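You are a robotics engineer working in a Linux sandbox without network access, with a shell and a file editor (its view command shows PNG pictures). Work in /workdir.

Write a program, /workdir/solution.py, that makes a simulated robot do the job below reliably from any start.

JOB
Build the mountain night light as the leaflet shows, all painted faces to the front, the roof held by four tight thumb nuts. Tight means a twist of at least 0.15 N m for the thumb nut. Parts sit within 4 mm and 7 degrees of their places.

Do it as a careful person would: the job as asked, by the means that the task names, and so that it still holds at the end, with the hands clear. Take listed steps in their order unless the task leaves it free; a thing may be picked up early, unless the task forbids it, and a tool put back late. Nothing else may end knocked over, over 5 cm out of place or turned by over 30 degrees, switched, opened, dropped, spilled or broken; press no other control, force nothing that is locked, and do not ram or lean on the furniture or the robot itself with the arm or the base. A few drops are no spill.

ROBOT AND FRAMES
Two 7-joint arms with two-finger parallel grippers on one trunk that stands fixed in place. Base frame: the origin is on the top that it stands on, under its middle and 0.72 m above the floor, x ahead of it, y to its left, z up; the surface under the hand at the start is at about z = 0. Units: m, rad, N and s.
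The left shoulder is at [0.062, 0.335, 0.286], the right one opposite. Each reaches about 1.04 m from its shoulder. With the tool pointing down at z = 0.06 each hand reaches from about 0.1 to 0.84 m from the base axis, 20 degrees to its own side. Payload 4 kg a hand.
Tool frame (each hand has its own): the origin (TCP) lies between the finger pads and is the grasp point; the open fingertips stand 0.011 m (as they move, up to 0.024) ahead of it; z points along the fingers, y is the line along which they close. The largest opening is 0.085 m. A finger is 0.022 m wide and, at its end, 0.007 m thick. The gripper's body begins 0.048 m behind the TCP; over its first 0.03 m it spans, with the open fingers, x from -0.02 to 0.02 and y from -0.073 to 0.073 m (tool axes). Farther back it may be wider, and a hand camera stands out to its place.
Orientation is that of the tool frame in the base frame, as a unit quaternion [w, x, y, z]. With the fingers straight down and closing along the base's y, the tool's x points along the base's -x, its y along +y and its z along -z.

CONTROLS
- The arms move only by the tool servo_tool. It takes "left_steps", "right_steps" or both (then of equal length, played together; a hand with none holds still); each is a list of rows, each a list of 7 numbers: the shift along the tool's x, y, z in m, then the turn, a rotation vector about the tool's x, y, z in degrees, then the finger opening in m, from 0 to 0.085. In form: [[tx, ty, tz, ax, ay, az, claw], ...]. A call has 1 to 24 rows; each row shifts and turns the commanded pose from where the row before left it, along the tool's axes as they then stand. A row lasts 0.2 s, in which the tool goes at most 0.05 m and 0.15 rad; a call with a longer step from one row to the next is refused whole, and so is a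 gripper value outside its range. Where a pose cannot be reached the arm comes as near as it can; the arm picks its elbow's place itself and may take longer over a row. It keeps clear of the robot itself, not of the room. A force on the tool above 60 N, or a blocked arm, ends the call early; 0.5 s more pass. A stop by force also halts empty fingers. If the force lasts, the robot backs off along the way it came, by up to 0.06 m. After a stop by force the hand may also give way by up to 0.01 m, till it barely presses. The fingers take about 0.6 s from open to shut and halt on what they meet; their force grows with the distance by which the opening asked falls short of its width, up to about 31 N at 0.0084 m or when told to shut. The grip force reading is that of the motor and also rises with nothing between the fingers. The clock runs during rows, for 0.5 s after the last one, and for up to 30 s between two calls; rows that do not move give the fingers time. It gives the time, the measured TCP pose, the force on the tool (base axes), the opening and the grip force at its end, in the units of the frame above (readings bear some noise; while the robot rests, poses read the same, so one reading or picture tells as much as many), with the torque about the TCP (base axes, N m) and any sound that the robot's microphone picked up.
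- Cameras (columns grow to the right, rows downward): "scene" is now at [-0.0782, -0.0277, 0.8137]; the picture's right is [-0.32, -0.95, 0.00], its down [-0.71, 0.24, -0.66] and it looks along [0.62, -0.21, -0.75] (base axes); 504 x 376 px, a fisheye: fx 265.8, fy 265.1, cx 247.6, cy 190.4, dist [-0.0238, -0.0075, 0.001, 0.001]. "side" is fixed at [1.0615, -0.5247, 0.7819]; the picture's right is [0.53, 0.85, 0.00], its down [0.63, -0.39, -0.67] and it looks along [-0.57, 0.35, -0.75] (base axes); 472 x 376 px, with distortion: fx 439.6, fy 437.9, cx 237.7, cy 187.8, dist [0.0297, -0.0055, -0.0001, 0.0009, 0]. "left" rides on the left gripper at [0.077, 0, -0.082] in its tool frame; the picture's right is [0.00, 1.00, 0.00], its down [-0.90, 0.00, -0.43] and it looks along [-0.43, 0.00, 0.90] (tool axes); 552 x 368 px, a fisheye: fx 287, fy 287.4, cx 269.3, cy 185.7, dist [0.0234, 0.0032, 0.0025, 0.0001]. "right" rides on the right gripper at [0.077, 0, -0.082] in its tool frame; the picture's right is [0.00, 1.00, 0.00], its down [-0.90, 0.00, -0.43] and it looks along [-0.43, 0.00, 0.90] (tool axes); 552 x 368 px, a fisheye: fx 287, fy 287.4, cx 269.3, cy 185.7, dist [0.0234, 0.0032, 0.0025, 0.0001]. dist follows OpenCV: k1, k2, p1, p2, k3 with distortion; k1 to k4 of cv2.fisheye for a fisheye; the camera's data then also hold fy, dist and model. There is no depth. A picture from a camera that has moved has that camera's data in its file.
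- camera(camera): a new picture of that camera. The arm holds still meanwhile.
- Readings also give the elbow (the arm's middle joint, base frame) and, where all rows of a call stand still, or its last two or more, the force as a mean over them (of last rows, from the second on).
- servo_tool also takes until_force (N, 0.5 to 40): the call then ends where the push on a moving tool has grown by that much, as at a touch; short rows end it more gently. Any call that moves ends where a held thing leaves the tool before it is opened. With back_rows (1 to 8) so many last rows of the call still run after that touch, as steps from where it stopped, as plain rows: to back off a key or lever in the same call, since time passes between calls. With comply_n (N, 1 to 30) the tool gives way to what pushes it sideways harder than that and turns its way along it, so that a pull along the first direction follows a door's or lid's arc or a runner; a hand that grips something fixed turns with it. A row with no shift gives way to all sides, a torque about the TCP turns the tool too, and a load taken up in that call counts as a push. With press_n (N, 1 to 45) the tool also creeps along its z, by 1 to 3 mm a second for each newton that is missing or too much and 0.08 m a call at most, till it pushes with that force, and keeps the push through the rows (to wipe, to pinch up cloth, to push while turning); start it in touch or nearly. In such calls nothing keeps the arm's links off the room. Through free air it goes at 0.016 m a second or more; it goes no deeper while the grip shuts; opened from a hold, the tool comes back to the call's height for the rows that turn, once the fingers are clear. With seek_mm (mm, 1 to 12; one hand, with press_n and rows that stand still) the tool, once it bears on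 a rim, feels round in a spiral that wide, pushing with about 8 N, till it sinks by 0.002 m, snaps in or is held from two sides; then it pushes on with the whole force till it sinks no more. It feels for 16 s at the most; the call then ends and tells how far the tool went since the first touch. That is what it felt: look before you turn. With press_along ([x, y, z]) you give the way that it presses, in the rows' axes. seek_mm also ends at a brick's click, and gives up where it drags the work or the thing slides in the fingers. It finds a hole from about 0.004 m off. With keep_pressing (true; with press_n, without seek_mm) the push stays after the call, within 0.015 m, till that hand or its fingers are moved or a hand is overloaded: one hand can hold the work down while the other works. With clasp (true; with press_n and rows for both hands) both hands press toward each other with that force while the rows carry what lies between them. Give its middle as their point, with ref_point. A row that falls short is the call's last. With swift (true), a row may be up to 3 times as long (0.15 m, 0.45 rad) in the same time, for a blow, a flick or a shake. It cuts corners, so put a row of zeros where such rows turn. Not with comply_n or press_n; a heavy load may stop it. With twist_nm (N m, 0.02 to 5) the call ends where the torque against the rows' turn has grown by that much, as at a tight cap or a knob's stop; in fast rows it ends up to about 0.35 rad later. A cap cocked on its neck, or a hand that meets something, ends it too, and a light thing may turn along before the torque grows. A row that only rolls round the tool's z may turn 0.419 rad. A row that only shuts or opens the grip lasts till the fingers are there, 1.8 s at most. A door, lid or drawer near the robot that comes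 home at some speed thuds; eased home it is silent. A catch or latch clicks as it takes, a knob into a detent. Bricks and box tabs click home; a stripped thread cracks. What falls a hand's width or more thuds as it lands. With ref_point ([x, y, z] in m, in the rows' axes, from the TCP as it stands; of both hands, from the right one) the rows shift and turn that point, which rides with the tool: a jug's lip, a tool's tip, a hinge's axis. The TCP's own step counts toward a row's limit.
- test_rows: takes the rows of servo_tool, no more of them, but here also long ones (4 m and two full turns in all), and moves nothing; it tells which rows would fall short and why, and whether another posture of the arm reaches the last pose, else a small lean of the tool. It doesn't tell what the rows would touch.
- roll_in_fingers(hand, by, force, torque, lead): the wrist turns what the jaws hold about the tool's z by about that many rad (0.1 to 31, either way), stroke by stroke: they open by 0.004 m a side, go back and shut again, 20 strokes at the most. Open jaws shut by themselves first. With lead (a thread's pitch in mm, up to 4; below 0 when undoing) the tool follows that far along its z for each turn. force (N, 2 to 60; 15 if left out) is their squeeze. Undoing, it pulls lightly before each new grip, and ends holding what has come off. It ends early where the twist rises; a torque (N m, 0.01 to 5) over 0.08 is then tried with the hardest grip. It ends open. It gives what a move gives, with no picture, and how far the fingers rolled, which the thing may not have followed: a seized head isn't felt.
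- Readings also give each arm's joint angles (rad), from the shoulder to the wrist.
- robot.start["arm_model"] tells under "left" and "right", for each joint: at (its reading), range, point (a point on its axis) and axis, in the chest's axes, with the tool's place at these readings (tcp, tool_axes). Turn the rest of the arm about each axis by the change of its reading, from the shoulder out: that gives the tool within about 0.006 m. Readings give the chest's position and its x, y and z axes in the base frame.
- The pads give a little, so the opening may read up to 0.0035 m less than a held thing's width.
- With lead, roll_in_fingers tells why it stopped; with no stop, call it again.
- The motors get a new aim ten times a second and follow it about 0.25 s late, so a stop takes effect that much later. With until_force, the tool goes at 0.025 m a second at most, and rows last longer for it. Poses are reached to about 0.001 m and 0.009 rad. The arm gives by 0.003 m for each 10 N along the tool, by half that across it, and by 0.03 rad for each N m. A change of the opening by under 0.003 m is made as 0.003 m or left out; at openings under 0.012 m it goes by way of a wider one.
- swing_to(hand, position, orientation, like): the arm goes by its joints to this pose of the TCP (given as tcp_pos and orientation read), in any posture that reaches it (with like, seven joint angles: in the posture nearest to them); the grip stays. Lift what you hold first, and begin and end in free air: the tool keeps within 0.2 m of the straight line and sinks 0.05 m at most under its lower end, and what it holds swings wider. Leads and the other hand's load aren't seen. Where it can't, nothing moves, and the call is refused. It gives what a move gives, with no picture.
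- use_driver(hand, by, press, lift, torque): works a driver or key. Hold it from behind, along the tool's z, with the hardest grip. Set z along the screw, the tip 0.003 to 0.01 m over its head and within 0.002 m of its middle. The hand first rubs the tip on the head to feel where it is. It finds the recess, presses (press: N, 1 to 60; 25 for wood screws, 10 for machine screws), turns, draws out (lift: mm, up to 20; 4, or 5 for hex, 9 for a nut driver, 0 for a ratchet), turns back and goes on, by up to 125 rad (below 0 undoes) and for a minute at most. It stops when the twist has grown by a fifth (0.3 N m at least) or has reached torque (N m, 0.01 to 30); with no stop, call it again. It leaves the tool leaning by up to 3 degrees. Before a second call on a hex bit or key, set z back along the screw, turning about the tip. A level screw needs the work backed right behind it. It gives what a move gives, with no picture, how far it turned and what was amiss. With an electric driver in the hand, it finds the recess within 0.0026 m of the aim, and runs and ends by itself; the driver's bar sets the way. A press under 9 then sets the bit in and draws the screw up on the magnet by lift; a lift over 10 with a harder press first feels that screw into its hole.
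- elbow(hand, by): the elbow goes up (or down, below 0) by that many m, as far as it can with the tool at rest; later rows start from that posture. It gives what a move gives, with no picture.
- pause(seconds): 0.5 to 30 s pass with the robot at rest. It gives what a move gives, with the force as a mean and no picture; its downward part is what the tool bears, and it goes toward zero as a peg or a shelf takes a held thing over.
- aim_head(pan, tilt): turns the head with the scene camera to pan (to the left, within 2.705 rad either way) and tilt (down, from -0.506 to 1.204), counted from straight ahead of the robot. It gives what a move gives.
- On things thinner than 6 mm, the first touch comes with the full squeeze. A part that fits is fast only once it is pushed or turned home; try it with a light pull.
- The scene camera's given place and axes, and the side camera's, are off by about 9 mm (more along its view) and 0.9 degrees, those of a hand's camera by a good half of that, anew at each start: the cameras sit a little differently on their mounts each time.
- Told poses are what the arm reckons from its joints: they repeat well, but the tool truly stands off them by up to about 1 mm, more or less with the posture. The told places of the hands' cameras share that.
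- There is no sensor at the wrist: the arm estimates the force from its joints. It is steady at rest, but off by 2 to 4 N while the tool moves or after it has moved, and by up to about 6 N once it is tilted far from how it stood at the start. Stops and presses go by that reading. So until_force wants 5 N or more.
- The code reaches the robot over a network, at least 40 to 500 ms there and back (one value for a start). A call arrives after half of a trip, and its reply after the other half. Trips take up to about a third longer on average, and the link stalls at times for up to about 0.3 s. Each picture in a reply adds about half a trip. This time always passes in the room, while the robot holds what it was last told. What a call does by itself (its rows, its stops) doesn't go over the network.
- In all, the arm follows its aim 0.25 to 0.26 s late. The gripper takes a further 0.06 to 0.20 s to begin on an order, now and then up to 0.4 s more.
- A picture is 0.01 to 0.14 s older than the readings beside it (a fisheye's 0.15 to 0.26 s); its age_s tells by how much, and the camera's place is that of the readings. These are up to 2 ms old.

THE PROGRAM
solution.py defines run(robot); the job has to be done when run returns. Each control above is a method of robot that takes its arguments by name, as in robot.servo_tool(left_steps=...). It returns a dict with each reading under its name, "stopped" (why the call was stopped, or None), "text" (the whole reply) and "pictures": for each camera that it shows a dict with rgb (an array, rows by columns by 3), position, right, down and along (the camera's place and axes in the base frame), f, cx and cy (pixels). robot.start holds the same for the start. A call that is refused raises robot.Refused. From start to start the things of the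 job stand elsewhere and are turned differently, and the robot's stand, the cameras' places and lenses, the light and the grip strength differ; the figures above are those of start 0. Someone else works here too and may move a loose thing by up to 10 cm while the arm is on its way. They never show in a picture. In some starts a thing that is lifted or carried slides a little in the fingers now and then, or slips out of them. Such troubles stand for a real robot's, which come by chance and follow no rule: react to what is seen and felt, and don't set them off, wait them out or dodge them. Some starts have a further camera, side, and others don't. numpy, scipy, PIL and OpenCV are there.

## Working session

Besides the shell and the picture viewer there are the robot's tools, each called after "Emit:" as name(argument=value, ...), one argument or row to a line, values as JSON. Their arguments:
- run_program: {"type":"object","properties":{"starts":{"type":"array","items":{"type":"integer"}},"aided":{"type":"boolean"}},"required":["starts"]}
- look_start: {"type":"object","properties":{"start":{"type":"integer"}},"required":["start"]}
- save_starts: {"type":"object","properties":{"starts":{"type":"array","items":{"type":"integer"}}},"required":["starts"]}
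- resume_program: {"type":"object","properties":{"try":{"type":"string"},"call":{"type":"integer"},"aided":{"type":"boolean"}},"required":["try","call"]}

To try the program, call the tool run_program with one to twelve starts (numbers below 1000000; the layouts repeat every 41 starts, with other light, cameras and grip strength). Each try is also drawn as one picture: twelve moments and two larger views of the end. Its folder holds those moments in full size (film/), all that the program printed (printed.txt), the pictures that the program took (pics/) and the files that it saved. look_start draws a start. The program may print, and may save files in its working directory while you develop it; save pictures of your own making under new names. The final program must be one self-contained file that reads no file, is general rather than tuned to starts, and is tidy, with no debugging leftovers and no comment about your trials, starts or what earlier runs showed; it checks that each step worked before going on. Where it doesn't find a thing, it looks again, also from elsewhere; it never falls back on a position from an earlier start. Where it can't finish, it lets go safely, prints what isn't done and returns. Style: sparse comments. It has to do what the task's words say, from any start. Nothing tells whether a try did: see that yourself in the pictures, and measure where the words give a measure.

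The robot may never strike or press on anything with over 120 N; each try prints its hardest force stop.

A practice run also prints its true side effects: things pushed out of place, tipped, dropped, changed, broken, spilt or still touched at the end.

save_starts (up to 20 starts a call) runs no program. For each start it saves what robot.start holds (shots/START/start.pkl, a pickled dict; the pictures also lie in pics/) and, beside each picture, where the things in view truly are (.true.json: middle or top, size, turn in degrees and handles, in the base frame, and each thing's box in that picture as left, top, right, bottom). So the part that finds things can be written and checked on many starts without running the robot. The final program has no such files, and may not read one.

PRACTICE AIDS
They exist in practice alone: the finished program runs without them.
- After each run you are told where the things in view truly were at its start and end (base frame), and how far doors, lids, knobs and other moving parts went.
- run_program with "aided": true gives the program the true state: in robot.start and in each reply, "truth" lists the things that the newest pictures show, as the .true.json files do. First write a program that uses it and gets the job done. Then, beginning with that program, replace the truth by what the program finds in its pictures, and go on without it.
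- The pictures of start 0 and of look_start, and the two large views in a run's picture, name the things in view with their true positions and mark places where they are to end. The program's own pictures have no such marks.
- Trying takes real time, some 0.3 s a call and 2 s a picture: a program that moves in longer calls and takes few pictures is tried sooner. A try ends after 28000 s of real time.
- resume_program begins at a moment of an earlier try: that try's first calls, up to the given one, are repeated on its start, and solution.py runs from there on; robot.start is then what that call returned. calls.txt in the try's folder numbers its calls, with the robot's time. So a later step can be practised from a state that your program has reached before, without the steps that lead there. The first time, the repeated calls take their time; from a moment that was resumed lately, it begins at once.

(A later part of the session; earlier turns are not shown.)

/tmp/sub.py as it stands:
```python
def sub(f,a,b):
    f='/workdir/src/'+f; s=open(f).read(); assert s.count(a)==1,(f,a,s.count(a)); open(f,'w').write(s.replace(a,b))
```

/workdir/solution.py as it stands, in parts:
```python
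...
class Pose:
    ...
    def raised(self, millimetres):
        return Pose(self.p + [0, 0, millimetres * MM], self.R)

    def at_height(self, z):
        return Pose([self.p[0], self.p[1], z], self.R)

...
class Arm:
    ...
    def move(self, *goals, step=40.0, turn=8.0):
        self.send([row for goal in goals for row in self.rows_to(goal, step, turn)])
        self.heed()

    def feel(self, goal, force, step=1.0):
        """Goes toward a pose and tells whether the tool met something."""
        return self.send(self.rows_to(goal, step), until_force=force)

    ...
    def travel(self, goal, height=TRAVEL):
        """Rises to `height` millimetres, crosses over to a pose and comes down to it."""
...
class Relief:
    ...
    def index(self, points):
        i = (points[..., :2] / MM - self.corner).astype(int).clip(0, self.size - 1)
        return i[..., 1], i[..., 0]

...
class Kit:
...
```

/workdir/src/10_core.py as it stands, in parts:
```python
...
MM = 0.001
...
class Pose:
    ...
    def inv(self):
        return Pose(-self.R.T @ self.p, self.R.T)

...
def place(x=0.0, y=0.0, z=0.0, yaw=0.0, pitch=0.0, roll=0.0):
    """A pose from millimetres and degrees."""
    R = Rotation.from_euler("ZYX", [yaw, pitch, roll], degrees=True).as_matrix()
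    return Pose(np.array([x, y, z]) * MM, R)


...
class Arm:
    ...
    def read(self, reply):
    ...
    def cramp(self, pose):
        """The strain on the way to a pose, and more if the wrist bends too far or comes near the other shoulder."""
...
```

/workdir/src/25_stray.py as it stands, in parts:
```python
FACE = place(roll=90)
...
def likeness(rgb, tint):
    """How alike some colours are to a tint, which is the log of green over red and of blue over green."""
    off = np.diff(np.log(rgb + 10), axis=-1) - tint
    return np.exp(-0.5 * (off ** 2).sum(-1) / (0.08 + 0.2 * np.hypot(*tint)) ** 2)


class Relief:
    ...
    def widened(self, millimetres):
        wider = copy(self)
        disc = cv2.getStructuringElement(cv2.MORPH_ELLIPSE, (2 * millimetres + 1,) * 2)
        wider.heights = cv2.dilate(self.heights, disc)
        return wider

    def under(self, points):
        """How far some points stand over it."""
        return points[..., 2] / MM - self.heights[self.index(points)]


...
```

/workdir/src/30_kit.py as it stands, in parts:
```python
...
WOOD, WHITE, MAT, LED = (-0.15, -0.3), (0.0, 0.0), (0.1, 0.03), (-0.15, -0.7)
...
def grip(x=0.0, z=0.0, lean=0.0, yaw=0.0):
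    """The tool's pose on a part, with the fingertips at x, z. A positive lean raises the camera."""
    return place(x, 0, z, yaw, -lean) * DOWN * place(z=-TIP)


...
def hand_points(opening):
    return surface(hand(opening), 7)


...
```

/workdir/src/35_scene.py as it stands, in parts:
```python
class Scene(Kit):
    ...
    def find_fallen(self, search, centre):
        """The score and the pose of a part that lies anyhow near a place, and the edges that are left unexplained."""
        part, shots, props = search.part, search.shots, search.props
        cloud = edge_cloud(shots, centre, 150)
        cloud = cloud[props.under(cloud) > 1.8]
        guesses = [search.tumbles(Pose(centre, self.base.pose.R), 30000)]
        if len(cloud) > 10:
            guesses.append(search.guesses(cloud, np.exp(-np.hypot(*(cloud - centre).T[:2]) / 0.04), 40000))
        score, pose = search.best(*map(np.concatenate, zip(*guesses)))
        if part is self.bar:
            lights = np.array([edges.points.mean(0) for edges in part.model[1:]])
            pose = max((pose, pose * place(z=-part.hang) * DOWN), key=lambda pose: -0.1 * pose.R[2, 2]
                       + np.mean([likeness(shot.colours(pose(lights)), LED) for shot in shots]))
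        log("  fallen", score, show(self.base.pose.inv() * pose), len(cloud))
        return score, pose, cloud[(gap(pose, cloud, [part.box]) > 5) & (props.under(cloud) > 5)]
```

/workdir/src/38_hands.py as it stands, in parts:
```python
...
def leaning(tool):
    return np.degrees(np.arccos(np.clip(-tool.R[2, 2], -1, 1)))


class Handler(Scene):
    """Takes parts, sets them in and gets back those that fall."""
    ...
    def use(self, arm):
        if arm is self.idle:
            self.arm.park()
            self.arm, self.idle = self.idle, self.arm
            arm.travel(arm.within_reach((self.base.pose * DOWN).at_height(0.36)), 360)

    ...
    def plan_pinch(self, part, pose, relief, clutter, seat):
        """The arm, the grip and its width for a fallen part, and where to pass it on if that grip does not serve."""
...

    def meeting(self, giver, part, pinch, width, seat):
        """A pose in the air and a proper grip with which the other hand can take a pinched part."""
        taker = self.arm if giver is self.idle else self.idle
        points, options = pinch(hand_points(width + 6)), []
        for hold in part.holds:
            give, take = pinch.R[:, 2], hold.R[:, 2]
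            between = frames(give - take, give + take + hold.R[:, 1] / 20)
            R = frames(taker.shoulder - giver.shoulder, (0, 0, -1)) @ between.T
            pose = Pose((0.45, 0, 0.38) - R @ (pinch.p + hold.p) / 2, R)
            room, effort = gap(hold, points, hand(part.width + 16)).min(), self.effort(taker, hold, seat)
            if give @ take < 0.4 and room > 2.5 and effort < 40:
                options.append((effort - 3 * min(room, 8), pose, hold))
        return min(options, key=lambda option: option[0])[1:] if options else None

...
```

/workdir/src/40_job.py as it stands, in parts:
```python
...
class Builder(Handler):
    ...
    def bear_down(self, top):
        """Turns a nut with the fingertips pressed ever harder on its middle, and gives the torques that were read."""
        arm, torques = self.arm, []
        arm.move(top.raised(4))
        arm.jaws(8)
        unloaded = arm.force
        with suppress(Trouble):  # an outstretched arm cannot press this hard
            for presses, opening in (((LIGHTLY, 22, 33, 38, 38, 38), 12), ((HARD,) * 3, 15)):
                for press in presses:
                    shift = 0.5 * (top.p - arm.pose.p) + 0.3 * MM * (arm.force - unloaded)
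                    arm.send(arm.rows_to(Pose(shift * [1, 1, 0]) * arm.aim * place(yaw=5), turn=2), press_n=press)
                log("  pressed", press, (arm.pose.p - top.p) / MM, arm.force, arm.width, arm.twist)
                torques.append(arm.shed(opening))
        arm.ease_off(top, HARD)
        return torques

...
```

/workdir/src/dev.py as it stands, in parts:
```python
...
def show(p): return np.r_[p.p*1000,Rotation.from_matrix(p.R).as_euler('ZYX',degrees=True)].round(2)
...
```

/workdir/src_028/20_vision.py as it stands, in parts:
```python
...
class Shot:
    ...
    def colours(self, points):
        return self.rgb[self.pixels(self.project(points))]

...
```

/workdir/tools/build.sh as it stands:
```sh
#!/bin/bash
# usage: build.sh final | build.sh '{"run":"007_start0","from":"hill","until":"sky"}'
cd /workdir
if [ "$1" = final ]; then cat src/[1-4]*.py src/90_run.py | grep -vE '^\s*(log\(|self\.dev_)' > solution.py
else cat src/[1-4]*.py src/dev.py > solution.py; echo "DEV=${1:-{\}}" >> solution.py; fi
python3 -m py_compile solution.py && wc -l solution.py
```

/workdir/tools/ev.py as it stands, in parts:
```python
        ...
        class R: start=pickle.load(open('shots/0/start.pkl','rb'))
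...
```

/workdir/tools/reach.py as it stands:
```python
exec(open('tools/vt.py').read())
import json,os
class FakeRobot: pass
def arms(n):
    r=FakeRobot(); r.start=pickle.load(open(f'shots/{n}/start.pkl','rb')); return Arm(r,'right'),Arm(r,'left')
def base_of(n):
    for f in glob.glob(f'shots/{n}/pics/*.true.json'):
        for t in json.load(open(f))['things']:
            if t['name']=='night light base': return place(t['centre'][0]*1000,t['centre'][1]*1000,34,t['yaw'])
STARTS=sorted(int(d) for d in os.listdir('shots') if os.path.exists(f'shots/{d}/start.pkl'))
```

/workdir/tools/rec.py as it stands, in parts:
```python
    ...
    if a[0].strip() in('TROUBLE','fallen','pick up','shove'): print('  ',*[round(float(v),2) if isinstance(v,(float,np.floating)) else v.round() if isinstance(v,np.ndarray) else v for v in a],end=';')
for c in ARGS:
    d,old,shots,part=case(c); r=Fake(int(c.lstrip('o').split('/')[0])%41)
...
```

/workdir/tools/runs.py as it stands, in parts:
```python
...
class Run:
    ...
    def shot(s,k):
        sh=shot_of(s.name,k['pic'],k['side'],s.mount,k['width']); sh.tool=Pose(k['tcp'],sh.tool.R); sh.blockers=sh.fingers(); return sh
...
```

```bash
cd /workdir && grep -h "press_n': [34]" runs/032_start*/trace.txt | grep -o "stopped in[^;]*" | sed 's/row [0-9]* ([a-z ]*)//' | sort | uniq -c; python3 - <<'E'
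exec(open('/tmp/sub.py').read())
sub('40_job.py',"# an outstretched arm cannot press this hard","# the robot may cut so hard a press short")
sub('35_scene.py','''                       + np.mean([likeness(shot.colours(pose(lights)), LED) for shot in shots]))
''','''                       + np.mean([likeness(shot.colours(pose(lights)), LED) for shot in shots]))
            pose = max((pose, pose * place(yaw=180)), key=lambda pose: pose.R[:, 0] @ self.base.pose.R[:, 0])
''')
E
tools/build.sh '{}'; ( (RUN=032 timeout 250 python3 tools/rec.py 40/492; timeout 200 python3 tools/rec.py 7/788 o11/181 o3/181) > /tmp/a.txt 2>&1 &  (timeout 250 python3 tools/rec.py o19/183 o4/151 o7/191; timeout 200 python3 tools/fake.py 16 17 18 20 21 22 23 25 26) > /tmp/b.txt 2>&1; wait ); cut -c1-400 /tmp/a.txt /tmp/b.txt
```

```text
     16 stopped in : the held thing left the tool
1884 solution.py
Traceback (most recent call last):
  File "/workdir/tools/rec.py", line 9, in <module>
    d,old,shots,part=case(c); r=Fake(int(c.lstrip('o').split('/')[0])%41)
                                ~~~~^^^^^^^^^^^^^^^^^^^^^^^^^^^^^^^^^^^^^
  File "<string>", line 8, in __init__
FileNotFoundError: [Errno 2] No such file or directory: 'shots/40/start.pkl'
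7/788 light bar      fallen 0.48 [  -1.  164.  -22.   -2.   -2. -160.] 3765;     pick up 22 51.22 right False [  32.    0.  -39. -180.   10.    0.] 15 [ 394.  139.   49. -128.   -7.  160.];   left 82 s 14 cpu {}
o11/181 light bar      fallen 0.65 [  1.  77. -19.  -2.   1.  90.] 3949;     pick up 4 63.27 left False [ 45.  22. -13. -16.   0.  90.] 26 [467. 133.  37.  43.  17. 180.];     shove left 75 0 90 -25;   TROUBLE the hand cannot get at it;   left 21 s 14 cpu {}
o3/181 light bar      fallen 0.47 [  -0.  163.  -27.   -0.   -0. -116.] 4156;     pick up 36 55.37 left False [  50.  -22.  -13. -150.    0.   90.] 26 [ 429.  159.   33. -154.  -26. -151.];   right 66 s 13 cpu {}
o19/183 light bar      fallen 0.57 [ -2.  74. -19.  -3.  -0.  90.] 5172;   TROUBLE the hand cannot get at it;   right 0 s 19 cpu {}
o4/151 light bar      fallen 0.59 [ -4.  73. -19.  -4.  -0.  90.] 2510;   TROUBLE the hand cannot get at it;   right 0 s 18 cpu {}
o7/191 light bar      fallen 0.67 [ -1.  78. -19.  -2.   0.  90.] 4374;     pick up 4 63.09 left False [ 45.  22. -13. -16.   0.  90.] 26 [493. 166.  37.  49.  16. 180.];     shove left 75 0 90 -25;   TROUBLE the hand cannot get at it;   left 21 s 17 cpu {}
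Nut 1 is tight: it took about 0.40 N m.
Nut 2 is tight: it took about 0.40 N m.
Nut 3 is tight: it took about 0.40 N m.
Nut 4 is tight: it took about 0.40 N m.
16 5 right 1139 {'jump': (19, 'pillar 4'), 'swivel': (38, 'light bar'), 'j6': (108, 'tightening nut 2'), '-j6': (-5, 'tightening nut 2'), '-j2': (17, 'tightening nut 2'), 'flip': ('left', 'survey')}
Nut 1 is tight: it took about 0.40 N m.
Nut 2 is tight: it took about 0.40 N m.
Nut 3 is tight: it took about 0.40 N m.
Nut 4 is tight: it took about 0.40 N m.
17 39 left 1097 {'jump': (20, 'tightening nut 2'), 'swivel': (43, 'screwing down nut 4'), 'j6': (101, 'tightening nut 1'), '-j6': (-4, 'tightening nut 4'), '-j2': (18, 'tightening nut 4'), 'flip': ('left', 'tightening nut 1')}
Nut 1 is tight: it took about 0.40 N m.
Nut 2 is tight: it took about 0.40 N m.
Nut 3 is tight: it took about 0.40 N m.
Nut 4 is tight: it took about 0.40 N m.
18 0 right 1126 {'jump': (20, 'pillar 3'), 'swivel': (36, 'light bar'), 'j6': (108, 'tightening nut 1'), '-j6': (-16, 'tightening nut 4'), '-j2': (13, 'mountain'), 'flip': ('right', 'title plate')}
Nut 1 is tight: it took about 0.40 N m.
Nut 2 is tight: it took about 0.40 N m.
Nut 3 is tight: it took about 0.40 N m.
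Nut 4 is tight: it took about 0.40 N m.
20 -5 right 1126 {'jump': (20, 'pillar 4'), 'swivel': (40, 'survey'), 'j6': (108, 'tightening nut 1'), '-j6': (-21, 'forest'), '-j2': (9, 'mountain'), 'flip': ('right', 'forest')}
Nut 1 is tight: it took about 0.40 N m.
Nut 2 is tight: it took about 0.40 N m.
Nut 3 is tight: it took about 0.40 N m.
Nut 4 is tight: it took about 0.40 N m.
21 6 right 1143 {'jump': (36, 'title plate'), 'swivel': (39, 'title plate'), 'j6': (108, 'tightening nut 2'), '-j6': (-2, 'tightening nut 2'), '-j2': (23, 'tightening nut 2'), 'flip': ('right', 'forest')}
Nut 1 is tight: it took about 0.40 N m.
Nut 2 is tight: it took about 0.40 N m.
Nut 3 is tight: it took about 0.40 N m.
Nut 4 is tight: it took about 0.40 N m.
22 39 right 1107 {'jump': (15, 'nut 1'), 'swivel': (67, 'survey'), 'j6': (100, 'pillar 4'), '-j6': (-7, 'tightening nut 4'), '-j2': (17, 'tightening nut 4'), 'flip': ('left', 'tightening nut 1')}
Nut 1 is tight: it took about 0.40 N m.
Nut 2 is tight: it took about 0.40 N m.
Nut 3 is tight: it took about 0.40 N m.
Nut 4 is tight: it took about 0.40 N m.
23 0 right 1124 {'jump': (39, 'title plate'), 'swivel': (38, 'tightening nut 1'), 'j6': (111, 'tightening nut 1'), '-j6': (-19, 'tightening nut 2'), '-j2': (11, 'mountain'), 'flip': ('right', 'title plate')}
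Nut 1 is tight: it took about 0.40 N m.
Nut 2 is tight: it took about 0.40 N m.
Nut 3 is tight: it took about 0.40 N m.
Nut 4 is tight: it took about 0.40 N m.
25 42 left 1096 {'jump': (16, 'nut 2'), 'swivel': (73, 'survey'), 'j6': (101, 'survey'), '-j6': (-6, 'tightening nut 4'), '-j2': (15, 'tightening nut 4'), 'flip': ('left', 'tightening nut 1')}
Nut 1 is tight: it took about 0.40 N m.
Nut 2 is tight: it took about 0.40 N m.
Nut 3 is tight: it took about 0.40 N m.
Nut 4 is tight: it took about 0.40 N m.
26 -1 right 1124 {'jump': (36, 'title plate'), 'swivel': (37, 'tightening nut 1'), 'j6': (110, 'tightening nut 1'), '-j6': (-20, 'tightening nut 2'), '-j2': (10, 'mountain'), 'flip': ('right', 'title plate')}
```

```bash
cd /workdir && head -12 tools/runs.py | cut -c1-200; cp src/35_scene.py /tmp/35_flip.py; python3 - <<'E'
exec(open('/tmp/sub.py').read())
sub('35_scene.py',"key=lambda pose: pose.R[:, 0] @ self.base.pose.R[:, 0])","key=lambda pose: -pose.R[:, 0] @ self.base.pose.R[:, 0])")
E
tools/build.sh '{}'; (timeout 200 python3 tools/rec.py o19/183 o11/181 > /tmp/a.txt 2>&1 & timeout 200 python3 tools/rec.py o4/151 o7/191 > /tmp/b.txt 2>&1; wait); cut -c1-300 /tmp/a.txt /tmp/b.txt; cp /tmp/35_flip.py src/35_scene.py; sed -n 1,58p src/30_kit.py; sed -n 1,92p src/25_stray.py | grep -n -A32 "class Relief"
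```

```text
exec(open('tools/vt.py').read())
import json
def shot_of(run,n,side,mount,opening):
    j=json.load(open(f'runs/{run}/pics/{n:03d}_{side}.json')); j['rgb']=cv2.imread(f'runs/{run}/pics/{n:03d}_{side}.png')[...,::-1]
    told=Pose(j['position'],Rotation.from_matrix(np.array([j['right'],j['down'],j['along']]).T).as_matrix())
    return Shot(j,mount,told*Pose(LENS.p,Rotation.from_matrix(LENS.R).as_matrix()).inv(),opening)
def mount_of(run,side):
    d,arms,n=pickle.load(open(sorted(glob.glob(f'runs/{run}/state_nut_1.pkl')+glob.glob(f'runs/{run}/state_pine.pkl'))[0],'rb'))
    for a in arms.values():
        if a['side']==side: return Pose(a['mount']['d']['p'],a['mount']['d']['R'])
import re,ast
class Run:
1884 solution.py
o19/183 light bar      fallen 0.57 [ -2.  74. -19. 177.   0. -90.] 5172;   TROUBLE the hand cannot get at it;   right 0 s 16 cpu {}
o11/181 light bar      fallen 0.65 [  1.  77. -19. 178.  -1. -90.] 3949;     pick up 4 63.27 left False [-45. -22. -13. 164.   0.  90.] 26 [467. 133.  37.  43.  17. 180.];     shove left 75 0 90 -25;   TROUBLE the hand cannot get at it;   left 21 s 14 cpu {}
o4/151 light bar      fallen 0.59 [ -4.  73. -19. 176.   0. -90.] 2510;   TROUBLE the hand cannot get at it;   right 0 s 15 cpu {}
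o7/191 light bar      fallen 0.67 [ -1.  78. -19. 178.  -0. -90.] 4374;     pick up 4 63.09 left False [-45. -22. -13. 164.   0.  90.] 26 [493. 166.  37.  49.  16. 180.];     shove left 75 0 90 -25;   TROUBLE the hand cannot get at it;   left 21 s 14 cpu {}


# The kit, in millimetres. Each thing's frame has x along its length, y to the back and z up.
MAT_TOP, RACK_TOP, BASE_TOP = 8.0, 20.0, 34.0
TAB, SHEET = 12.0, 4.0
PILLAR_TOP, ROOF_TOP, ROD_TOP, NUT_TOP = 100.0, 105.0, 116.0, 119.0
RODS = [(-78, 58), (78, 58), (-78, -58), (78, -58)]
SLOTS = {"title plate": (0, -60, 50, 3.6), "pine": (-42, -39, 11, 3.6), "tent": (0, -39, 16, 3.6),
         "cabin": (40, -39, 20, 3.6), "forest": (0, -18, 62, 3.6), "hill": (0, 2, 74, 3.6),
         "mountain": (0, 22, 86, 3.6), "light bar": (0, 40.5, 90.5, 15.4), "sky": (0, 59, 98, 3.6),
         "left screen": (-78, 0, 3.6, 56), "right screen": (78, 0, 3.6, 56)}
WOOD, WHITE, MAT, LED = (-0.15, -0.3), (0.0, 0.0), (0.1, 0.03), (-0.15, -0.7)


def bar_model(y=0.0, z=0.0):
    lights = [circle(BLUE, x, y, z, 6, dark=True, count=10) for x in (-34, -17, 0, 17, 34)]
    return [rectangle(BLUE, 0, y, z, 89.5, 15, margin=2.5), *lights]


def base_model(filled=()):
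    slots = [rectangle(LIGHT, x, y, 0, a, b, dark=True) for name, (x, y, a, b) in SLOTS.items() if name not in filled]
    bar = bar_model(SLOTS["light bar"][1], 14.1) if "light bar" in filled else []
    return [*slots, *bar, rectangle(WARM, 0, 0, 0, 180, 140, spacing=3.0, margin=4.0)]


def roof_model(z=0.0):
    return [rectangle(WARM, 0, 0, z, 180, 140, spacing=3.0, margin=4.0),
            rectangle(LIGHT, 0, 0, z + 22, 70, 14, margin=3.0)]


def grip(x=0.0, z=0.0, lean=0.0, yaw=0.0):
    """The tool's pose on a part, with the fingertips at x, z. A positive lean raises the camera."""
    return place(x, 0, z, yaw, -lean) * DOWN * place(z=-TIP)


def grips(x, z, leans=LEANS, yaws=(0, 180)):
    return [grip(x, z, lean, yaw) for yaw in yaws for lean in leans]


def side_grips(spans, depth, sides=(0, 180)):
    """Grips for a part that lies, with their widths. A span is its middle's x and z, its width and its slant."""
    return [(place(x, 0, z, side) * FACE * place(0, 0, depth / 2 - abs(lean) / 7, slant + turn, lean)
             * place(z=-tip_at(width)), width)
            for (x, z, width, slant), side, turn, lean in product(spans, sides, (0, 180), (0, 16, -16, 30, -30))]


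class Thing:
    """Something that is found by the edges on its top. It looks the same after a turn of `symmetry` degrees."""

    def __init__(self, name, size, model, symmetry=180, floor=MAT_TOP, height=0.0):
        length, depth, self.hang = size
        self.name, self.model, self.symmetry, self.top, self.height = name, model, symmetry, floor + self.hang, height
        self.box = (-length / 2, -depth / 2, -self.hang), (length / 2, depth / 2, height)
        self.pose, self.spots, self.load = None, [], {}

    def blockers(self, pose):
        return [Box(pose * seat, *part.box) for seat, part in self.load.values()]

17:class Relief:
18-    """The heights round a place, in millimetres, for each square millimetre."""
19-
20-    def __init__(self, centre, radius):
21-        self.centre, self.corner, self.size = centre, centre[:2] / MM - radius, 2 * radius
22-        self.cells = np.dstack(np.meshgrid(*[np.arange(self.size) + 0.5] * 2)) + self.corner
23-        self.heights = np.zeros((self.size, self.size), np.float32)
24-
25-    def index(self, points):
26-        i = (points[..., :2] / MM - self.corner).astype(int).clip(0, self.size - 1)
27-        return i[..., 1], i[..., 0]
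28-
29-    def add_floor(self, shots, tint, height):
30-        """Raises all that has some tint, and gives the corners of its outline."""
31-        points = np.dstack([self.cells, np.full_like(self.heights, height)]) * MM
32-        votes = cv2.medianBlur(np.uint8(sum(likeness(shot.colours(points), tint) > 0.5 for shot in shots)), 5)
33-        self.heights = np.maximum(self.heights, np.float32(height) * (votes >= 2))
34-        sure = points[votes >= votes.max() - 1]
35-        return sure[cv2.convexHull(np.float32(sure[:, :2] / MM), returnPoints=False)[:, 0]]
36-
37-    def add_box(self, box):
38-        local = (self.cells * MM - box.pose.p[:2]) @ box.pose.R[:2, :2]
39-        inside = ((local > box.low[:2]) & (local < box.high[:2])).all(-1)
40-        self.heights[inside] = np.maximum(self.heights[inside], (box.pose.p[2] + box.high[2]) / MM)
41-
42-    def add_points(self, points):
43-        np.maximum.at(self.heights, self.index(points), points[:, 2] / MM)
44-
45-    def widened(self, millimetres):
46-        wider = copy(self)
47-        disc = cv2.getStructuringElement(cv2.MORPH_ELLIPSE, (2 * millimetres + 1,) * 2)
48-        wider.heights = cv2.dilate(self.heights, disc)
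49-        return wider
```

```bash
cd /workdir && tools/build.sh '{}' && sed 's/^for c in ARGS:/exec(open("\/tmp\/dbg.py").read())\nfor c in ARGS:/' tools/rec.py > /tmp/rec2.py && cat > /tmp/dbg.py <<'E'
def shove(self, part, pose, relief, *setting):
    body, near = (pose * FACE)(part.outline[0].points), relief.widened(3)
    print('\nbody', relief.under(body).min(), show(pose))
    for length, yaw in product((20, 35, 55, 75, 100, 125), range(0, 360, 15)):
        line = place(*body.mean(0) / MM, self.base.pose.yaw + yaw)
        behind, way = line.inv()(body)[:, 0].min() / MM, line.R[:, 0] * length * MM
        shifts = np.linspace(0 * way, way, 9)[:, None]
        if relief.under(body + shifts).min() < min(relief.under(body).min(), 0) - 2: continue
        o=[]
        for arm, turn, lean in product((self.arm, self.idle), (90, -90), (0, 25, -25)):
            start = line * grip(behind - 12, -1, lean, turn); end = Pose(way) * start
            o.append((round(arm.cramp(start) + arm.cramp(end)), round(near.under(start(hand_points(0)) + shifts).min())))
        best=max(o,key=lambda v:min(v[1]+4,5-v[0]))
        print(length,yaw,best,max(o,key=lambda v:v[1]),bool(self.plan_pinch(part, Pose(0.9 * way) * pose, relief, *setting)),end=' | ')
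Handler.shove=shove
E
(timeout 200 python3 /tmp/rec2.py o19/183 > /tmp/a.txt 2>&1 & timeout 200 python3 /tmp/rec2.py o4/151 > /tmp/b.txt 2>&1; wait); cut -c1-3500 /tmp/a.txt /tmp/b.txt
```

```text
1884 solution.py
o19/183 light bar      fallen 0.57 [ -2.  74. -19.  -3.  -0.  90.] 5172;
body 6.796044718457914 [444.67 -95.25  14.9   -1.37  -0.02  89.8 ]
20 0 (0, 1) (0, 1) False | 20 15 (0, -93) (0, -93) False | 20 30 (0, -74) (0, -74) False | 20 45 (0, -63) (0, -63) False |      pick up 20 62.51 left False [ -37.   22.  -13. -164.    0.  -90.] 26 [ 417.  -66.   37.  179.   16. -180.];20 60 (0, -63) (0, -63) True | 20 75 (0, -63) (0, -63) False | 20 90 (0, -63) (0, -63) False | 20 105 (0, -63) (0, -63) False | 20 120 (0, -63) (0, -63) False | 20 135 (0, -63) (0, -63) False | 20 150 (0, -74) (0, -74) False | 20 165 (0, -93) (0, -93) False | 20 180 (0, 1) (0, 1) False | 35 0 (0, 1) (0, 1) False | 35 15 (0, -93) (0, -93) False |      pick up 24 65.01 left False [-45.  22. -13.  16.   0.  90.] 26 [427. -65.  37.  -1. -16. 180.];35 30 (0, -74) (0, -74) True |      pick up 48 44.01 left False [ -45.   22.  -13. -164.    0.  -90.] 26 [ 422.  -58.   37.  179.   16. -180.];35 45 (0, -63) (0, -63) True |      pick up 48 38.01 left False [ -37.   22.  -13. -164.    0.  -90.] 26 [ 423.  -54.   37.  179.   16. -180.];35 60 (0, -63) (0, -63) True |      pick up 48 58.01 left False [ -37.   22.  -13. -164.    0.  -90.] 26 [ 416.  -51.   37.  179.   16. -180.];35 75 (0, -63) (0, -63) True |      pick up 48 69.99 left False [ 37.  22. -13. -16.   0.  90.] 26 [481. -52.  37.  -1.  16. 180.];35 90 (0, -63) (0, -63) True |      pick up 52 55.49 left False [ 37.  22. -13. -16.   0.  90.] 26 [473. -53.  37.  -1.  16. 180.];35 105 (0, -63) (0, -63) True |      pick up 54 55.49 left False [ 37.  22.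 -13. -16.   0.  90.] 26 [465. -56.  37.  -1.  16. 180.];35 120 (0, -63) (0, -63) True |      pick up 50 111.99 left False [ 45.  22. -13. -16.   0.  90.] 26 [467. -62.  37.  -1.  16. 180.];35 135 (0, -63) (0, -63) True | 35 150 (0, -74) (0, -74) False | 35 165 (0, -93) (0, -93) False | 35 180 (0, 1) (0, 1) False | 55 0 (0, 1) (0, 1) False | 55 15 (0, -93) (0, -93) False |      pick up 44 45.01 left False [ -42.   22.  -13. -150.   -0.  -90.] 26 [ 445.  -55.   37.  179.   30. -180.];55 30 (0, -74) (0, -74) True |      pick up 46 44.51 left False [ -45.   22.  -13. -164.    0.  -90.] 26 [ 434.  -45.   37.  179.   16. -180.];55 45 (0, -63) (0, -63) True |      pick up 60 38.01 left False [ -45.   22.  -13. -164.    0.  -90.] 26 [ 424.  -38.   37.  179.   16. -180.];55 60 (0, -63) (0, -63) True |      pick up 68 38.01 left False [ -37.   22.  -13. -164.    0.  -90.] 26 [ 420.  -33.   37.  179.   16. -180.];55 75 (0, -63) (0, -63) True |      pick up 68 38.01 left False [ -37.   22.  -13. -164.    0.  -90.] 26 [ 407.  -32.   37.  179.   16. -180.];55 90 (0, -63) (0, -63) True |      pick up 72 38.01 left False [ -37.   22.  -13. -164.    0.  -90.] 26 [ 394.  -34.   37.  179.   16. -180.];55 105 (0, -63) (0, -63) True |      pick up 72 45.01 left False [-50.  22. -13.  30.   0.  90.] 26 [369. -39.  37.  -1. -30. 180.];55 120 (0, -63) (0, -63) True |      pick up 44 55.49 left False [ 37.  22. -13. -16.   0.  90.] 26 [446. -49.  37.  -1.  16. 180.];55 135 (0, -63) (0, -63) True |      pick up 44 58.01 left False [-37.  22. -13.  16.   0.  90.] 26 [365. -58.  37.  -1. -16. 180.];55 150 (0, -74) (0, -74) True | 55 165 (0, -93) (0, -93) False | 55 180 (0, 1) (0, 1) False | 75 0 (0, 1) (0, 1) False |      pick up 28 62.99 right False [ 45.  22. -13. -16.   0.  90.] 26 [554. -64.  37.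  -1.  16. 180.];75 15 (0, -93) (0, -93) True |      pick up 48 42.99 right False [ 37.  22. -13. -16.   0.  90.] 26 [539. -48.  37.  -1.  16. 180.];75 30 (0, -74) (0, -74) True |      pick up 64 42.99 right False [ 45.  22. -13. -16.   0.  90.] 2
o4/151 light bar      fallen 0.59 [ -4.  73. -19.  -4.  -0.  90.] 2510;
body 6.833292807524586 [461.63 -64.13  14.83  -1.1   -0.    90.15]
20 15 (0, -93) (0, -93) False | 20 30 (0, -25) (0, -25) False | 20 45 (0, -25) (0, -25) False | 20 60 (0, -32) (0, -32) False | 20 75 (0, -32) (0, -32) False | 20 90 (0, -32) (0, -32) False | 20 105 (0, -32) (0, -32) False | 20 120 (0, -32) (0, -32) False | 20 135 (0, -25) (0, -25) False | 20 150 (0, -25) (0, -25) False | 20 165 (4, -93) (4, -93) False | 35 15 (0, -93) (0, -93) False |      pick up 24 82.0 left False [-45.  22. -13.  16.   0.  90.] 26 [ 444.  -33.   37.   -1.  -16. -180.];35 30 (0, -25) (0, -25) True |      pick up 44 61.5 left False [-37.  22. -13.  16.   0.  90.] 26 [ 446.  -27.   37.   -1.  -16. -180.];35 45 (0, -25) (0, -25) True |      pick up 44 60.0 left False [-37.  22. -13.  16.   0.  90.] 26 [ 440.  -22.   37.   -1.  -16. -180.];35 60 (0, -32) (0, -32) True | 35 75 (0, -32) (0, -32) False |      pick up 48 62.0 left False [ 37.  22. -13. -16.   0.  90.] 26 [ 497.  -20.   37.   -1.   16. -180.];35 90 (0, -32) (0, -32) True |      pick up 52 42.0 left False [ 37.  22. -13. -16.   0.  90.] 26 [ 489.  -22.   37.   -1.   16. -180.];35 105 (0, -32) (0, -32) True |      pick up 50 67.5 left False [-50.  22. -13.  30.   0.  90.] 26 [ 395.  -24.   37.   -1.  -30. -180.];35 120 (0, -32) (0, -32) True |      pick up 40 67.5 left False [-50.  22. -13.  30.   0.  90.] 26 [ 388.  -29.   37.   -1.  -30. -180.];35 135 (0, -25) (0, -25) True | 35 150 (0, -25) (0, -25) False | 35 165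 (4, -93) (4, -93) False | 55 15 (0, -20) (0, -20) False |      pick up 40 40.0 left False [-45.  22. -13.  16.   0.  90.] 26 [ 459.  -23.   37.   -1.  -16. -180.];55 30 (0, -40) (0, -40) True |      pick up 48 39.5 left False [-37.  22. -13.  16.   0.  90.] 26 [ 458.  -14.   37.   -1.  -16. -180.];55 45 (0, -32) (0, -32) True |      pick up 56 39.5 left False [-37.  22. -13.  16.   0.  90.] 26 [ 448.   -6.   37.   -1.  -16. -180.];55 60 (0, -32) (0, -32) True |      pick up 56 40.0 left False [ -37.   22.  -13. -164.    0.  -90.] 26 [435.  -2.  37. 179.  16. 180.];55 75 (0, -32) (0, -32) True |      pick up 66 40.5 left False [-37.  22. -13.  16.   0.  90.] 26 [ 423.   -1.   37.   -1.  -16. -180.];55 90 (0, -32) (0, -32) True |      pick up 70 40.5 left False [-37.  22. -13.  16.   0.  90.] 26 [ 410.   -3.   37.   -1.  -16. -180.];55 105 (0, -32) (0, -32) True |      pick up 72 41.0 left False [ 37.  22. -13. -16.   0.  90.] 26 [ 472.  -10.   37.   -1.   16. -180.];55 120 (0, -32) (0, -32) True |      pick up 46 42.0 left False [ 45.  22. -13. -16.   0.  90.] 26 [ 470.  -19.   37.   -1.   16. -180.];55 135 (0, -32) (0, -32) True |      pick up 36 60.5 left False [-37.  22. -13.  16.   0.  90.] 26 [ 381.  -28.   37.   -1.  -16. -180.];55 150 (0, -45) (0, -45) True | 55 165 (4, -93) (4, -93) False |      pick up 24 100.0 left False [-37.  22. -13.  16.   0.  90.] 26 [ 489.  -30.   37.   -1.  -16. -180.];75 15 (0, -93) (0, -93) True |      pick up 48 46.0 left False [-45.  22. -13.  16.   0.  90.] 26 [ 474.  -14.   37.   -1.  -16. -180.];75 30 (0, -56) (0, -56) True |      pick up 64 43.5 left False [-37.  22. -13.  16.   0.  90.] 26 [ 470.   -0.   37.   -1.  -16. -180.];75 45 (0, -32) (0, -32) True |      pick up 64 38.0 left False [ 37.  22. -13. -16.   0.  90.] 26 [ 529.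    8.   37.   -1.   16. -180.];75 60 (0, -32) (0, -32) True |      pick up 64 39.0 left False [ 45.  22. -13. -16.   0.  90.] 26 [ 521.   14.   37.   -1.   16. -180.];75 75 (0, -32) (0, -32) True |      pick up 66 41.5 left False [ 45.  22. -13. -16.   0.  90.] 26 [ 503.   15.   37
```

```bash
cd /workdir && cat > /tmp/dbg.py <<'E'
def log(*a): pass
def shove(self, part, pose, relief, *setting):
    body, near = (pose * FACE)(part.outline[0].points), relief.widened(3)
    print('\nbody', relief.under(body).min(), show(pose))
    for yaw, length in product((0,5,10,170,175,180),(55, 75, 100, 125,150,180)):
        line = place(*body.mean(0) / MM, self.base.pose.yaw + yaw)
        behind, way = line.inv()(body)[:, 0].min() / MM, line.R[:, 0] * length * MM
        shifts = np.linspace(0 * way, way, 9)[:, None]
        o=[]
        for arm, turn, lean in product((self.arm, self.idle), (90, -90), (0, 25, -25)):
            start = line * grip(behind - 12, -1, lean, turn); end = Pose(way) * start
            o.append((round(arm.cramp(start) + arm.cramp(end)), round(near.under(start(hand_points(0)) + shifts).min())))
        best=max(o,key=lambda v:min(v[1]+4,5-v[0]))
        print(yaw,length,round(relief.under(body + shifts).min()),best,int(bool(self.plan_pinch(part, Pose(0.9 * way) * pose, relief, *setting))),end=' | ')
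Handler.shove=shove
E
(timeout 200 python3 /tmp/rec2.py o19/183 > /tmp/a.txt 2>&1 & timeout 200 python3 /tmp/rec2.py o4/151 > /tmp/b.txt 2>&1; wait); cut -c1-1500 /tmp/a.txt /tmp/b.txt
```

```text
o19/183 light bar 
body 6.796044718457914 [444.67 -95.25  14.9   -1.37  -0.02  89.8 ]
0 55 7 (0, 1) 0 | 0 75 7 (0, 1) 0 | 0 100 -10 (0, 1) 0 | 0 125 -10 (0, 1) 0 | 0 150 -10 (0, 1) 0 | 0 180 -10 (0, -16) 0 | 5 55 7 (0, -16) 0 | 5 75 7 (0, -16) 0 | 5 100 -10 (0, -16) 0 | 5 125 -10 (0, -16) 0 | 5 150 -10 (0, -16) 0 | 5 180 -10 (0, -16) 0 | 10 55 7 (0, -18) 0 | 10 75 7 (0, -18) 1 | 10 100 -10 (0, -18) 1 | 10 125 -10 (0, -18) 1 | 10 150 -10 (0, -18) 0 | 10 180 -10 (0, -18) 0 | 170 55 7 (0, -18) 0 | 170 75 7 (0, -18) 1 | 170 100 7 (0, -18) 0 | 170 125 7 (0, -18) 0 | 170 150 -103 (0, -18) 0 | 170 180 -103 (0, -18) 1 | 175 55 7 (0, -16) 0 | 175 75 7 (0, -16) 0 | 175 100 7 (0, -16) 0 | 175 125 7 (0, -16) 0 | 175 150 -103 (0, -16) 0 | 175 180 -103 (0, -16) 0 | 180 55 7 (0, 1) 0 | 180 75 7 (0, 1) 0 | 180 100 7 (0, 1) 0 | 180 125 7 (0, 1) 0 | 180 150 -103 (0, 1) 0 | 180 180 -103 (0, 1) 0 |    TROUBLE the hand cannot get at it;   right 0 s 15 cpu {}
o4/151 light bar 
body 6.833292807524586 [461.63 -64.13  14.83  -1.1   -0.    90.15]
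0 55 -19 (0, 1) 0 | 0 75 -19 (0, 1) 0 | 0 100 -19 (0, 1) 0 | 0 125 -10 (0, 1) 0 | 0 150 -19 (0, 1) 0 | 0 180 -19 (4, -9) 0 | 5 55 7 (0, -15) 0 | 5 75 7 (0, -15) 0 | 5 100 -10 (0, -15) 0 | 5 125 -10 (0, -15) 0 | 5 150 -10 (0, -15) 0 | 5 180 -10 (0, -15) 0 | 10 55 7 (0, -18) 0 | 10 75 7 (0, -18) 0 | 10 100 -10 (0, -18) 1 | 10 125 -10 (0, -18) 1 | 10 150 -10 (0, -18) 1 | 10 180 -10 (0, -18) 0 | 170 55 7 (0, -18) 0 | 170 75 7 (0, -18) 1 | 170 100 7 (0, -18) 0 | 170 125 7 (0, -18) 0 | 170 150 -103 (0, -18) 0 | 170 180 -103 (0, -18) 1 | 175 55 7 (0, -15) 0 | 175 75 7 (0, -15) 1 | 175 100 7 (0, -15) 0 | 175 125 7 (0, -15) 0 | 175 150 -103 (0, -15) 0 | 175 180 -103 (0, -15) 0 | 180 55 -19 (0, 1) 0 | 180 75 -19 (0, 1) 0 | 180 100 -19 (0, 1) 0 | 180 125 -19 (0, 1) 0 | 180 150 -103 (0, 1) 0 | 180 180 -103 (0, -35) 0 |    TROUBLE the hand cannot get at it;   right 0 s 15 cpu {}
```

```bash
cd /workdir && cat > /tmp/dbg.py <<'E'
def log(*a): pass
def shove(self, part, pose0, relief, clutter, seat):
    near=relief.widened(2)
    for length in (-130,-115,-100,-85,70,85):
        pose=Pose(self.base.pose.R[:,0]*length*MM)*pose0; o=[]
        for hold,width in part.pinches:
            tool=pose*hold
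            if leaning(tool)>62: continue
            P=np.vstack([hand_points(width), hand_points(width + 10)]); u=near.under(tool(P))
            o.append((round(-u.min()),(P[u.argmin()]*1000).round().tolist(),show(self.base.pose.inv()*tool).round().tolist(),[round(a.cramp(tool)) for a in (self.arm,self.idle)],[bool(self.meeting(a,part,hold,width,seat)) for a in (self.arm,self.idle)]))
        print('\n',length,*sorted(o)[:5],sep='\n')
Handler.shove=shove
E
timeout 200 python3 /tmp/rec2.py o19/183 2>&1 | cut -c1-200
```

```text
o19/183 light bar 

-130
(-3, [-11.0, -20.0, 24.0], [-108.0, 86.0, 3.0, -3.0, -16.0, 180.0], [0, 0], [False, False])
(3, [-11.0, 13.0, 24.0], [-155.0, 88.0, 3.0, -3.0, 16.0, 180.0], [0, 0], [False, False])
(4, [-6.0, -20.0, 24.0], [-163.0, 88.0, 3.0, -3.0, 16.0, 180.0], [0, 0], [False, False])
(18, [6.0, 13.0, 24.0], [-100.0, 85.0, 3.0, -3.0, -16.0, 180.0], [0, 0], [False, False])
(24, [-24.0, -27.0, -90.0], [-102.0, 85.0, 2.0, 177.0, 0.0, -180.0], [0, 0], [False, False])


-115
(-3, [-11.0, 20.0, 24.0], [-143.0, 88.0, 3.0, 177.0, -30.0, -180.0], [0, 0], [False, False])
(-3, [11.0, -20.0, 24.0], [-143.0, 88.0, 3.0, -3.0, 30.0, 180.0], [0, 0], [False, False])
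(2, [-56.0, -19.0, -80.0], [-155.0, 89.0, 2.0, -3.0, -0.0, 180.0], [0, 0], [False, False])
(2, [-56.0, -19.0, -80.0], [-147.0, 88.0, 2.0, -3.0, -0.0, 180.0], [0, 0], [False, False])
(2, [70.0, 19.0, -80.0], [-155.0, 89.0, 2.0, 177.0, 0.0, -180.0], [0, 0], [False, False])


-100
(-4, [-11.0, -20.0, 24.0], [-132.0, 88.0, 2.0, -3.0, -0.0, 180.0], [0, 0], [False, False])
(2, [-56.0, -19.0, -80.0], [-140.0, 89.0, 2.0, -3.0, -0.0, 180.0], [0, 0], [False, False])
(2, [97.0, 13.0, -80.0], [-140.0, 89.0, 2.0, 177.0, 0.0, -180.0], [0, 0], [False, False])
(19, [-56.0, -12.0, -80.0], [-138.0, 89.0, 3.0, -3.0, -16.0, 180.0], [0, 0], [True, True])
(31, [97.0, 13.0, -80.0], [-138.0, 89.0, 3.0, 177.0, 16.0, -180.0], [0, 0], [True, True])


-85
(-4, [-11.0, -20.0, 24.0], [-125.0, 89.0, 2.0, -3.0, -0.0, 180.0], [0, 0], [False, False])
(19, [-56.0, -12.0, -80.0], [-131.0, 89.0, 3.0, -3.0, -16.0, 180.0], [0, 0], [True, True])
(19, [-56.0, -12.0, -80.0], [-123.0, 89.0, 3.0, -3.0, -16.0, 180.0], [0, 0], [True, True])
(24, [38.0, 27.0, -90.0], [-117.0, 88.0, 2.0, -3.0, -0.0, 180.0], [0, 0], [False, False])
(31, [97.0, 13.0, -80.0], [-131.0, 89.0, 3.0, 177.0, 16.0, -180.0], [0, 0], [True, True])


70
(-3, [-11.0, 20.0, 24.0], [113.0, 85.0, 3.0, 177.0, -16.0, -180.0], [0, 2], [True, True])
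(-3, [-11.0, 20.0, 24.0], [118.0, 84.0, 3.0, 177.0, -30.0, -180.0], [39, 76], [True, True])
(-3, [11.0, -20.0, 24.0], [118.0, 84.0, 3.0, -3.0, 30.0, 180.0], [39, 76], [True, True])
(12, [-11.0, 20.0, 24.0], [110.0, 85.0, 3.0, -3.0, 30.0, 180.0], [39, 68], [True, True])
(12, [11.0, -20.0, 24.0], [110.0, 85.0, 3.0, 177.0, -30.0, -180.0], [39, 68], [True, True])


85
(7, [-11.0, 26.0, 17.0], [120.0, 85.0, 3.0, 177.0, -16.0, -180.0], [0, 3], [True, True])
(7, [11.0, -26.0, 17.0], [120.0, 85.0, 3.0, -3.0, 16.0, 180.0], [0, 3], [True, True])
(8, [-11.0, 26.0, 17.0], [125.0, 85.0, 3.0, 177.0, -30.0, -180.0], [39, 81], [True, True])
(8, [11.0, -26.0, 17.0], [125.0, 85.0, 3.0, -3.0, 30.0, 180.0], [39, 81], [True, True])
(14, [-11.0, 20.0, 24.0], [128.0, 85.0, 3.0, 177.0, -16.0, -180.0], [7, 9], [True, True])
   TROUBLE the hand cannot get at it;   right 0 s 16 cpu {}
```

```bash
cd /workdir && grep -n -B1 -A16 "^def lines\|^def rectangle" src/20_vision.py | head -50; python3 - <<'E'
exec(open('/tmp/sub.py').read())
s=open('src/38_hands.py').read()
old=s[s.index("        body, near = (pose * FACE)(part.outline[0].points)"):s.index("    def meeting(")]
new='''        outline, near = part.outline[0], relief.widened(3)
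        body = (pose * FACE)(outline.points + 1.5 * MM * outline.up)
        for length, yaw in product((20, 35, *range(55, 215, 5)), range(0, 360, 15)):
            line = place(*body.mean(0) / MM, self.base.pose.yaw + yaw)
            behind, way = line.inv()(body)[:, 0].min() / MM, line.R[:, 0] * length * MM
            shifts = np.linspace(0 * way, way, 9)[:, None]
            if relief.under(body + shifts).min() < min(relief.under(body).min(), 0) - 2:
                continue
            starts = [line * grip(behind - 13.5, -1, lean, turn) for turn in (90, -90) for lean in (0, 25, -25)]
            starts = [start for start in starts if near.under(start(hand_points(0)) + shifts).min() > -4]
            ways = [(arm, start) for arm in (self.arm, self.idle) for start in starts
                    if arm.cramp(start) + arm.cramp(Pose(way) * start) < 5]
            if ways and self.plan_pinch(part, Pose(0.9 * way) * pose, relief, *setting):
                arm, start = ways[0]
                log("  shove", arm.side, length, yaw)
                self.use(arm)
                arm.claw = 0.0
                arm.travel(start * place(z=-40))
                arm.feel(start, 7, step=2)
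                arm.move(arm.aim.raised(1.5))
                arm.feel((Pose(way) * start).at_height(arm.aim.p[2]), 9, step=4)
                part.trail.append(body.mean(0) + arm.pose.p - start.p)
                return arm.move(arm.aim * place(z=-40), step=10)

'''
sub('38_hands.py',old,new)
E
tools/build.sh '{}'; python3 -c "
exec(open('solution.py').read()); k=Kit()
for p in (k.bar,k.pillar,k.sheets[0]):
    o=p.outline[0]; print(p.name,(((o.points.mean(0)-o.points)*o.up).sum(1)>0).mean())"
(timeout 280 python3 tools/rec.py o19/183 o11/181 19/268 7/519 o19/328 o0/86 > /tmp/a.txt 2>&1 & timeout 280 python3 tools/rec.py o4/151 o7/191 7/89 4/91 o3/328 o10/86 > /tmp/b.txt 2>&1; wait); cut -c1-300 /tmp/a.txt /tmp/b.txt
```

```text
96-
97:def rectangle(mix, x, y, z, length, width, dark=False, spacing=2.0, margin=1.3):
98-    points, along, up = [], [], []
99-    for normal, depth, span in (((1, 0), length, width), ((-1, 0), length, width),
100-                                ((0, 1), width, length), ((0, -1), width, length)):
101-        n = np.array([*normal, 0.0])
102-        t = np.array([-n[1], n[0], 0.0])
103-        count = max(2, int((span - 2 * margin) / spacing))
104-        for s in np.linspace(margin - span / 2, span / 2 - margin, count):
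105-            points.append(np.array([x, y, z]) + n * depth / 2 + t * s)
106-            along.append(t)
107-            up.append(n if dark else -n)
108-    return Edges(mix, np.array(points) * MM, np.array(along), np.array(up))
109-
110-
111-def circle(mix, x, y, z, diameter, dark=False, count=24):
112-    a = np.arange(count) * 2 * np.pi / count
113-    n = np.c_[np.cos(a), np.sin(a), 0 * a]
--
117-
118:def lines(mix, corners, z=0.0, spacing=1.5, margin=0.8):
119-    """Edges from corner to corner; `mix` grows to their right."""
120-    points, along = [], []
121-    corners = np.c_[corners, np.full(len(corners), z)]
122-    for a, b in zip(corners, corners[1:]):
123-        length = np.linalg.norm(b - a)
124-        for s in np.linspace(margin, length - margin, max(2, int(length / spacing))):
125-            points.append(a + (b - a) * s / length)
126-            along.append((b - a) / length)
127-    return Edges(mix, np.array(points) * MM, np.array(along), np.cross(along, [0, 0, 1]))
128-
129-
130-def doubled(x, y):
131-    """A direction at twice its angle, which makes it equal to its opposite."""
132-    return np.array([x * x - y * y, 2 * x * y])
133-
134-
1886 solution.py
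light bar 1.0
pillar 1.0
title plate 1.0
o19/183 light bar      fallen 0.57 [ -2.  74. -19.  -3.  -0.  90.] 5172;     pick up 2 58.01 left False [-45.  22. -13.  16.   0.  90.] 26 [337. -83.  37.  -1. -16. 180.];     shove right 70 180;   TROUBLE the hand cannot get at it;   right 16 s 14 cpu {}
o11/181 light bar      fallen 0.65 [  1.  77. -19.  -2.   1.  90.] 3949;     pick up 4 63.27 left False [ 45.  22. -13. -16.   0.  90.] 26 [467. 133.  37.  43.  17. 180.];     shove left 75 0;   TROUBLE the hand cannot get at it;   left 21 s 14 cpu {}
19/268 mountain      fallen 0.36 [-241.  -21.  -13.    0.   -0.   90.] 2048;     pick up 10 71.59 right False [ 29.  15.  26. -16.   0.  90.] 74 [ 224. -230.   37.    2.   16.  180.];     shove right 20 210;   TROUBLE the hand cannot get at it;   right 16 s 14 cpu {}
7/519 mountain      fallen 0.47 [-232.  -31.  -12.   -5.   -0.   88.] 1823;     pick up 24 62.16 right False [ 29.  15.  26. 164.   0. -90.] 74 [ 409. -174.   38. -135.  -16. -178.];   left 100 s 14 cpu {}
o19/328 pillar      fallen 0.51 [ 198.  -57.  -28.  -86.   -0. -179.] 3033;     pick up 45 60.19 left False [ -19.   -3.  -72. -170.  -60.    0.] 16 [ 649. -201.   78.   85.   60.  179.];   TROUBLE a pose is out of reach;   left 29 s 18 cpu {'SHORT': 2}
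o0/86 cabin      fallen 0.82 [  32. -105.  -16.  -49.  -19. -104.] 1201;   TROUBLE the hand cannot get at it;   right 3 s 12 cpu {}
o4/151 light bar      fallen 0.59 [ -4.  73. -19.  -4.  -0.  90.] 2510;     pick up 2 59.0 left False [-45.  22. -13.  16.   0.  90.] 26 [ 354.  -54.   37.   -1.  -16. -180.];     shove right 70 180;   TROUBLE the hand cannot get at it;   right 16 s 14 cpu {}
o7/191 light bar      fallen 0.67 [ -1.  78. -19.  -2.   0.  90.] 4374;     pick up 2 57.91 right False [-45.  22. -13.  16.   0.  90.] 26 [352.  -3.  37.  49. -16. 180.];     shove left 70 180;   TROUBLE the hand cannot get at it;   left 16 s 14 cpu {}
7/89 title plate      fallen 0.35 [-242.  -92.    2.  180.   -0. -155.] 984;   TROUBLE the hand cannot get at it;   left 4 s 15 cpu {}
4/91 title plate      fallen 0.29 [-242. -161.  -27.  178.   -1. -103.] 1592;     pick up 8 87.83 right False [-25. -23.   2. 150.   0.  90.] 27.5 [ 262. -318.   29.    9.   30. -165.];   left 79 s 13 cpu {}
o3/328 pillar      fallen 0.59 [111. -38. -12.  -7. -40. -89.] 2523;     pick up 8 65.21 right False [ 13. -15. -97. -50. -60.   0.] 16 [ 669.  -48.   41.  124.  -30. -180.];     shove left 20 270;   TROUBLE the hand cannot get at it;   left 12 s 13 cpu {}
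o10/86 tent      fallen 0.33 [  22. -128.    1.  179.   59.  177.] 1067;     pick up 8 55.58 right False [-18.   0. -21. 180. -30.  -0.] 4.0 [ 552. -288.   61.    6.  -29. -178.];   TROUBLE a pose is out of reach;   left 62 s 13 cpu {'SHORT': 1}
```

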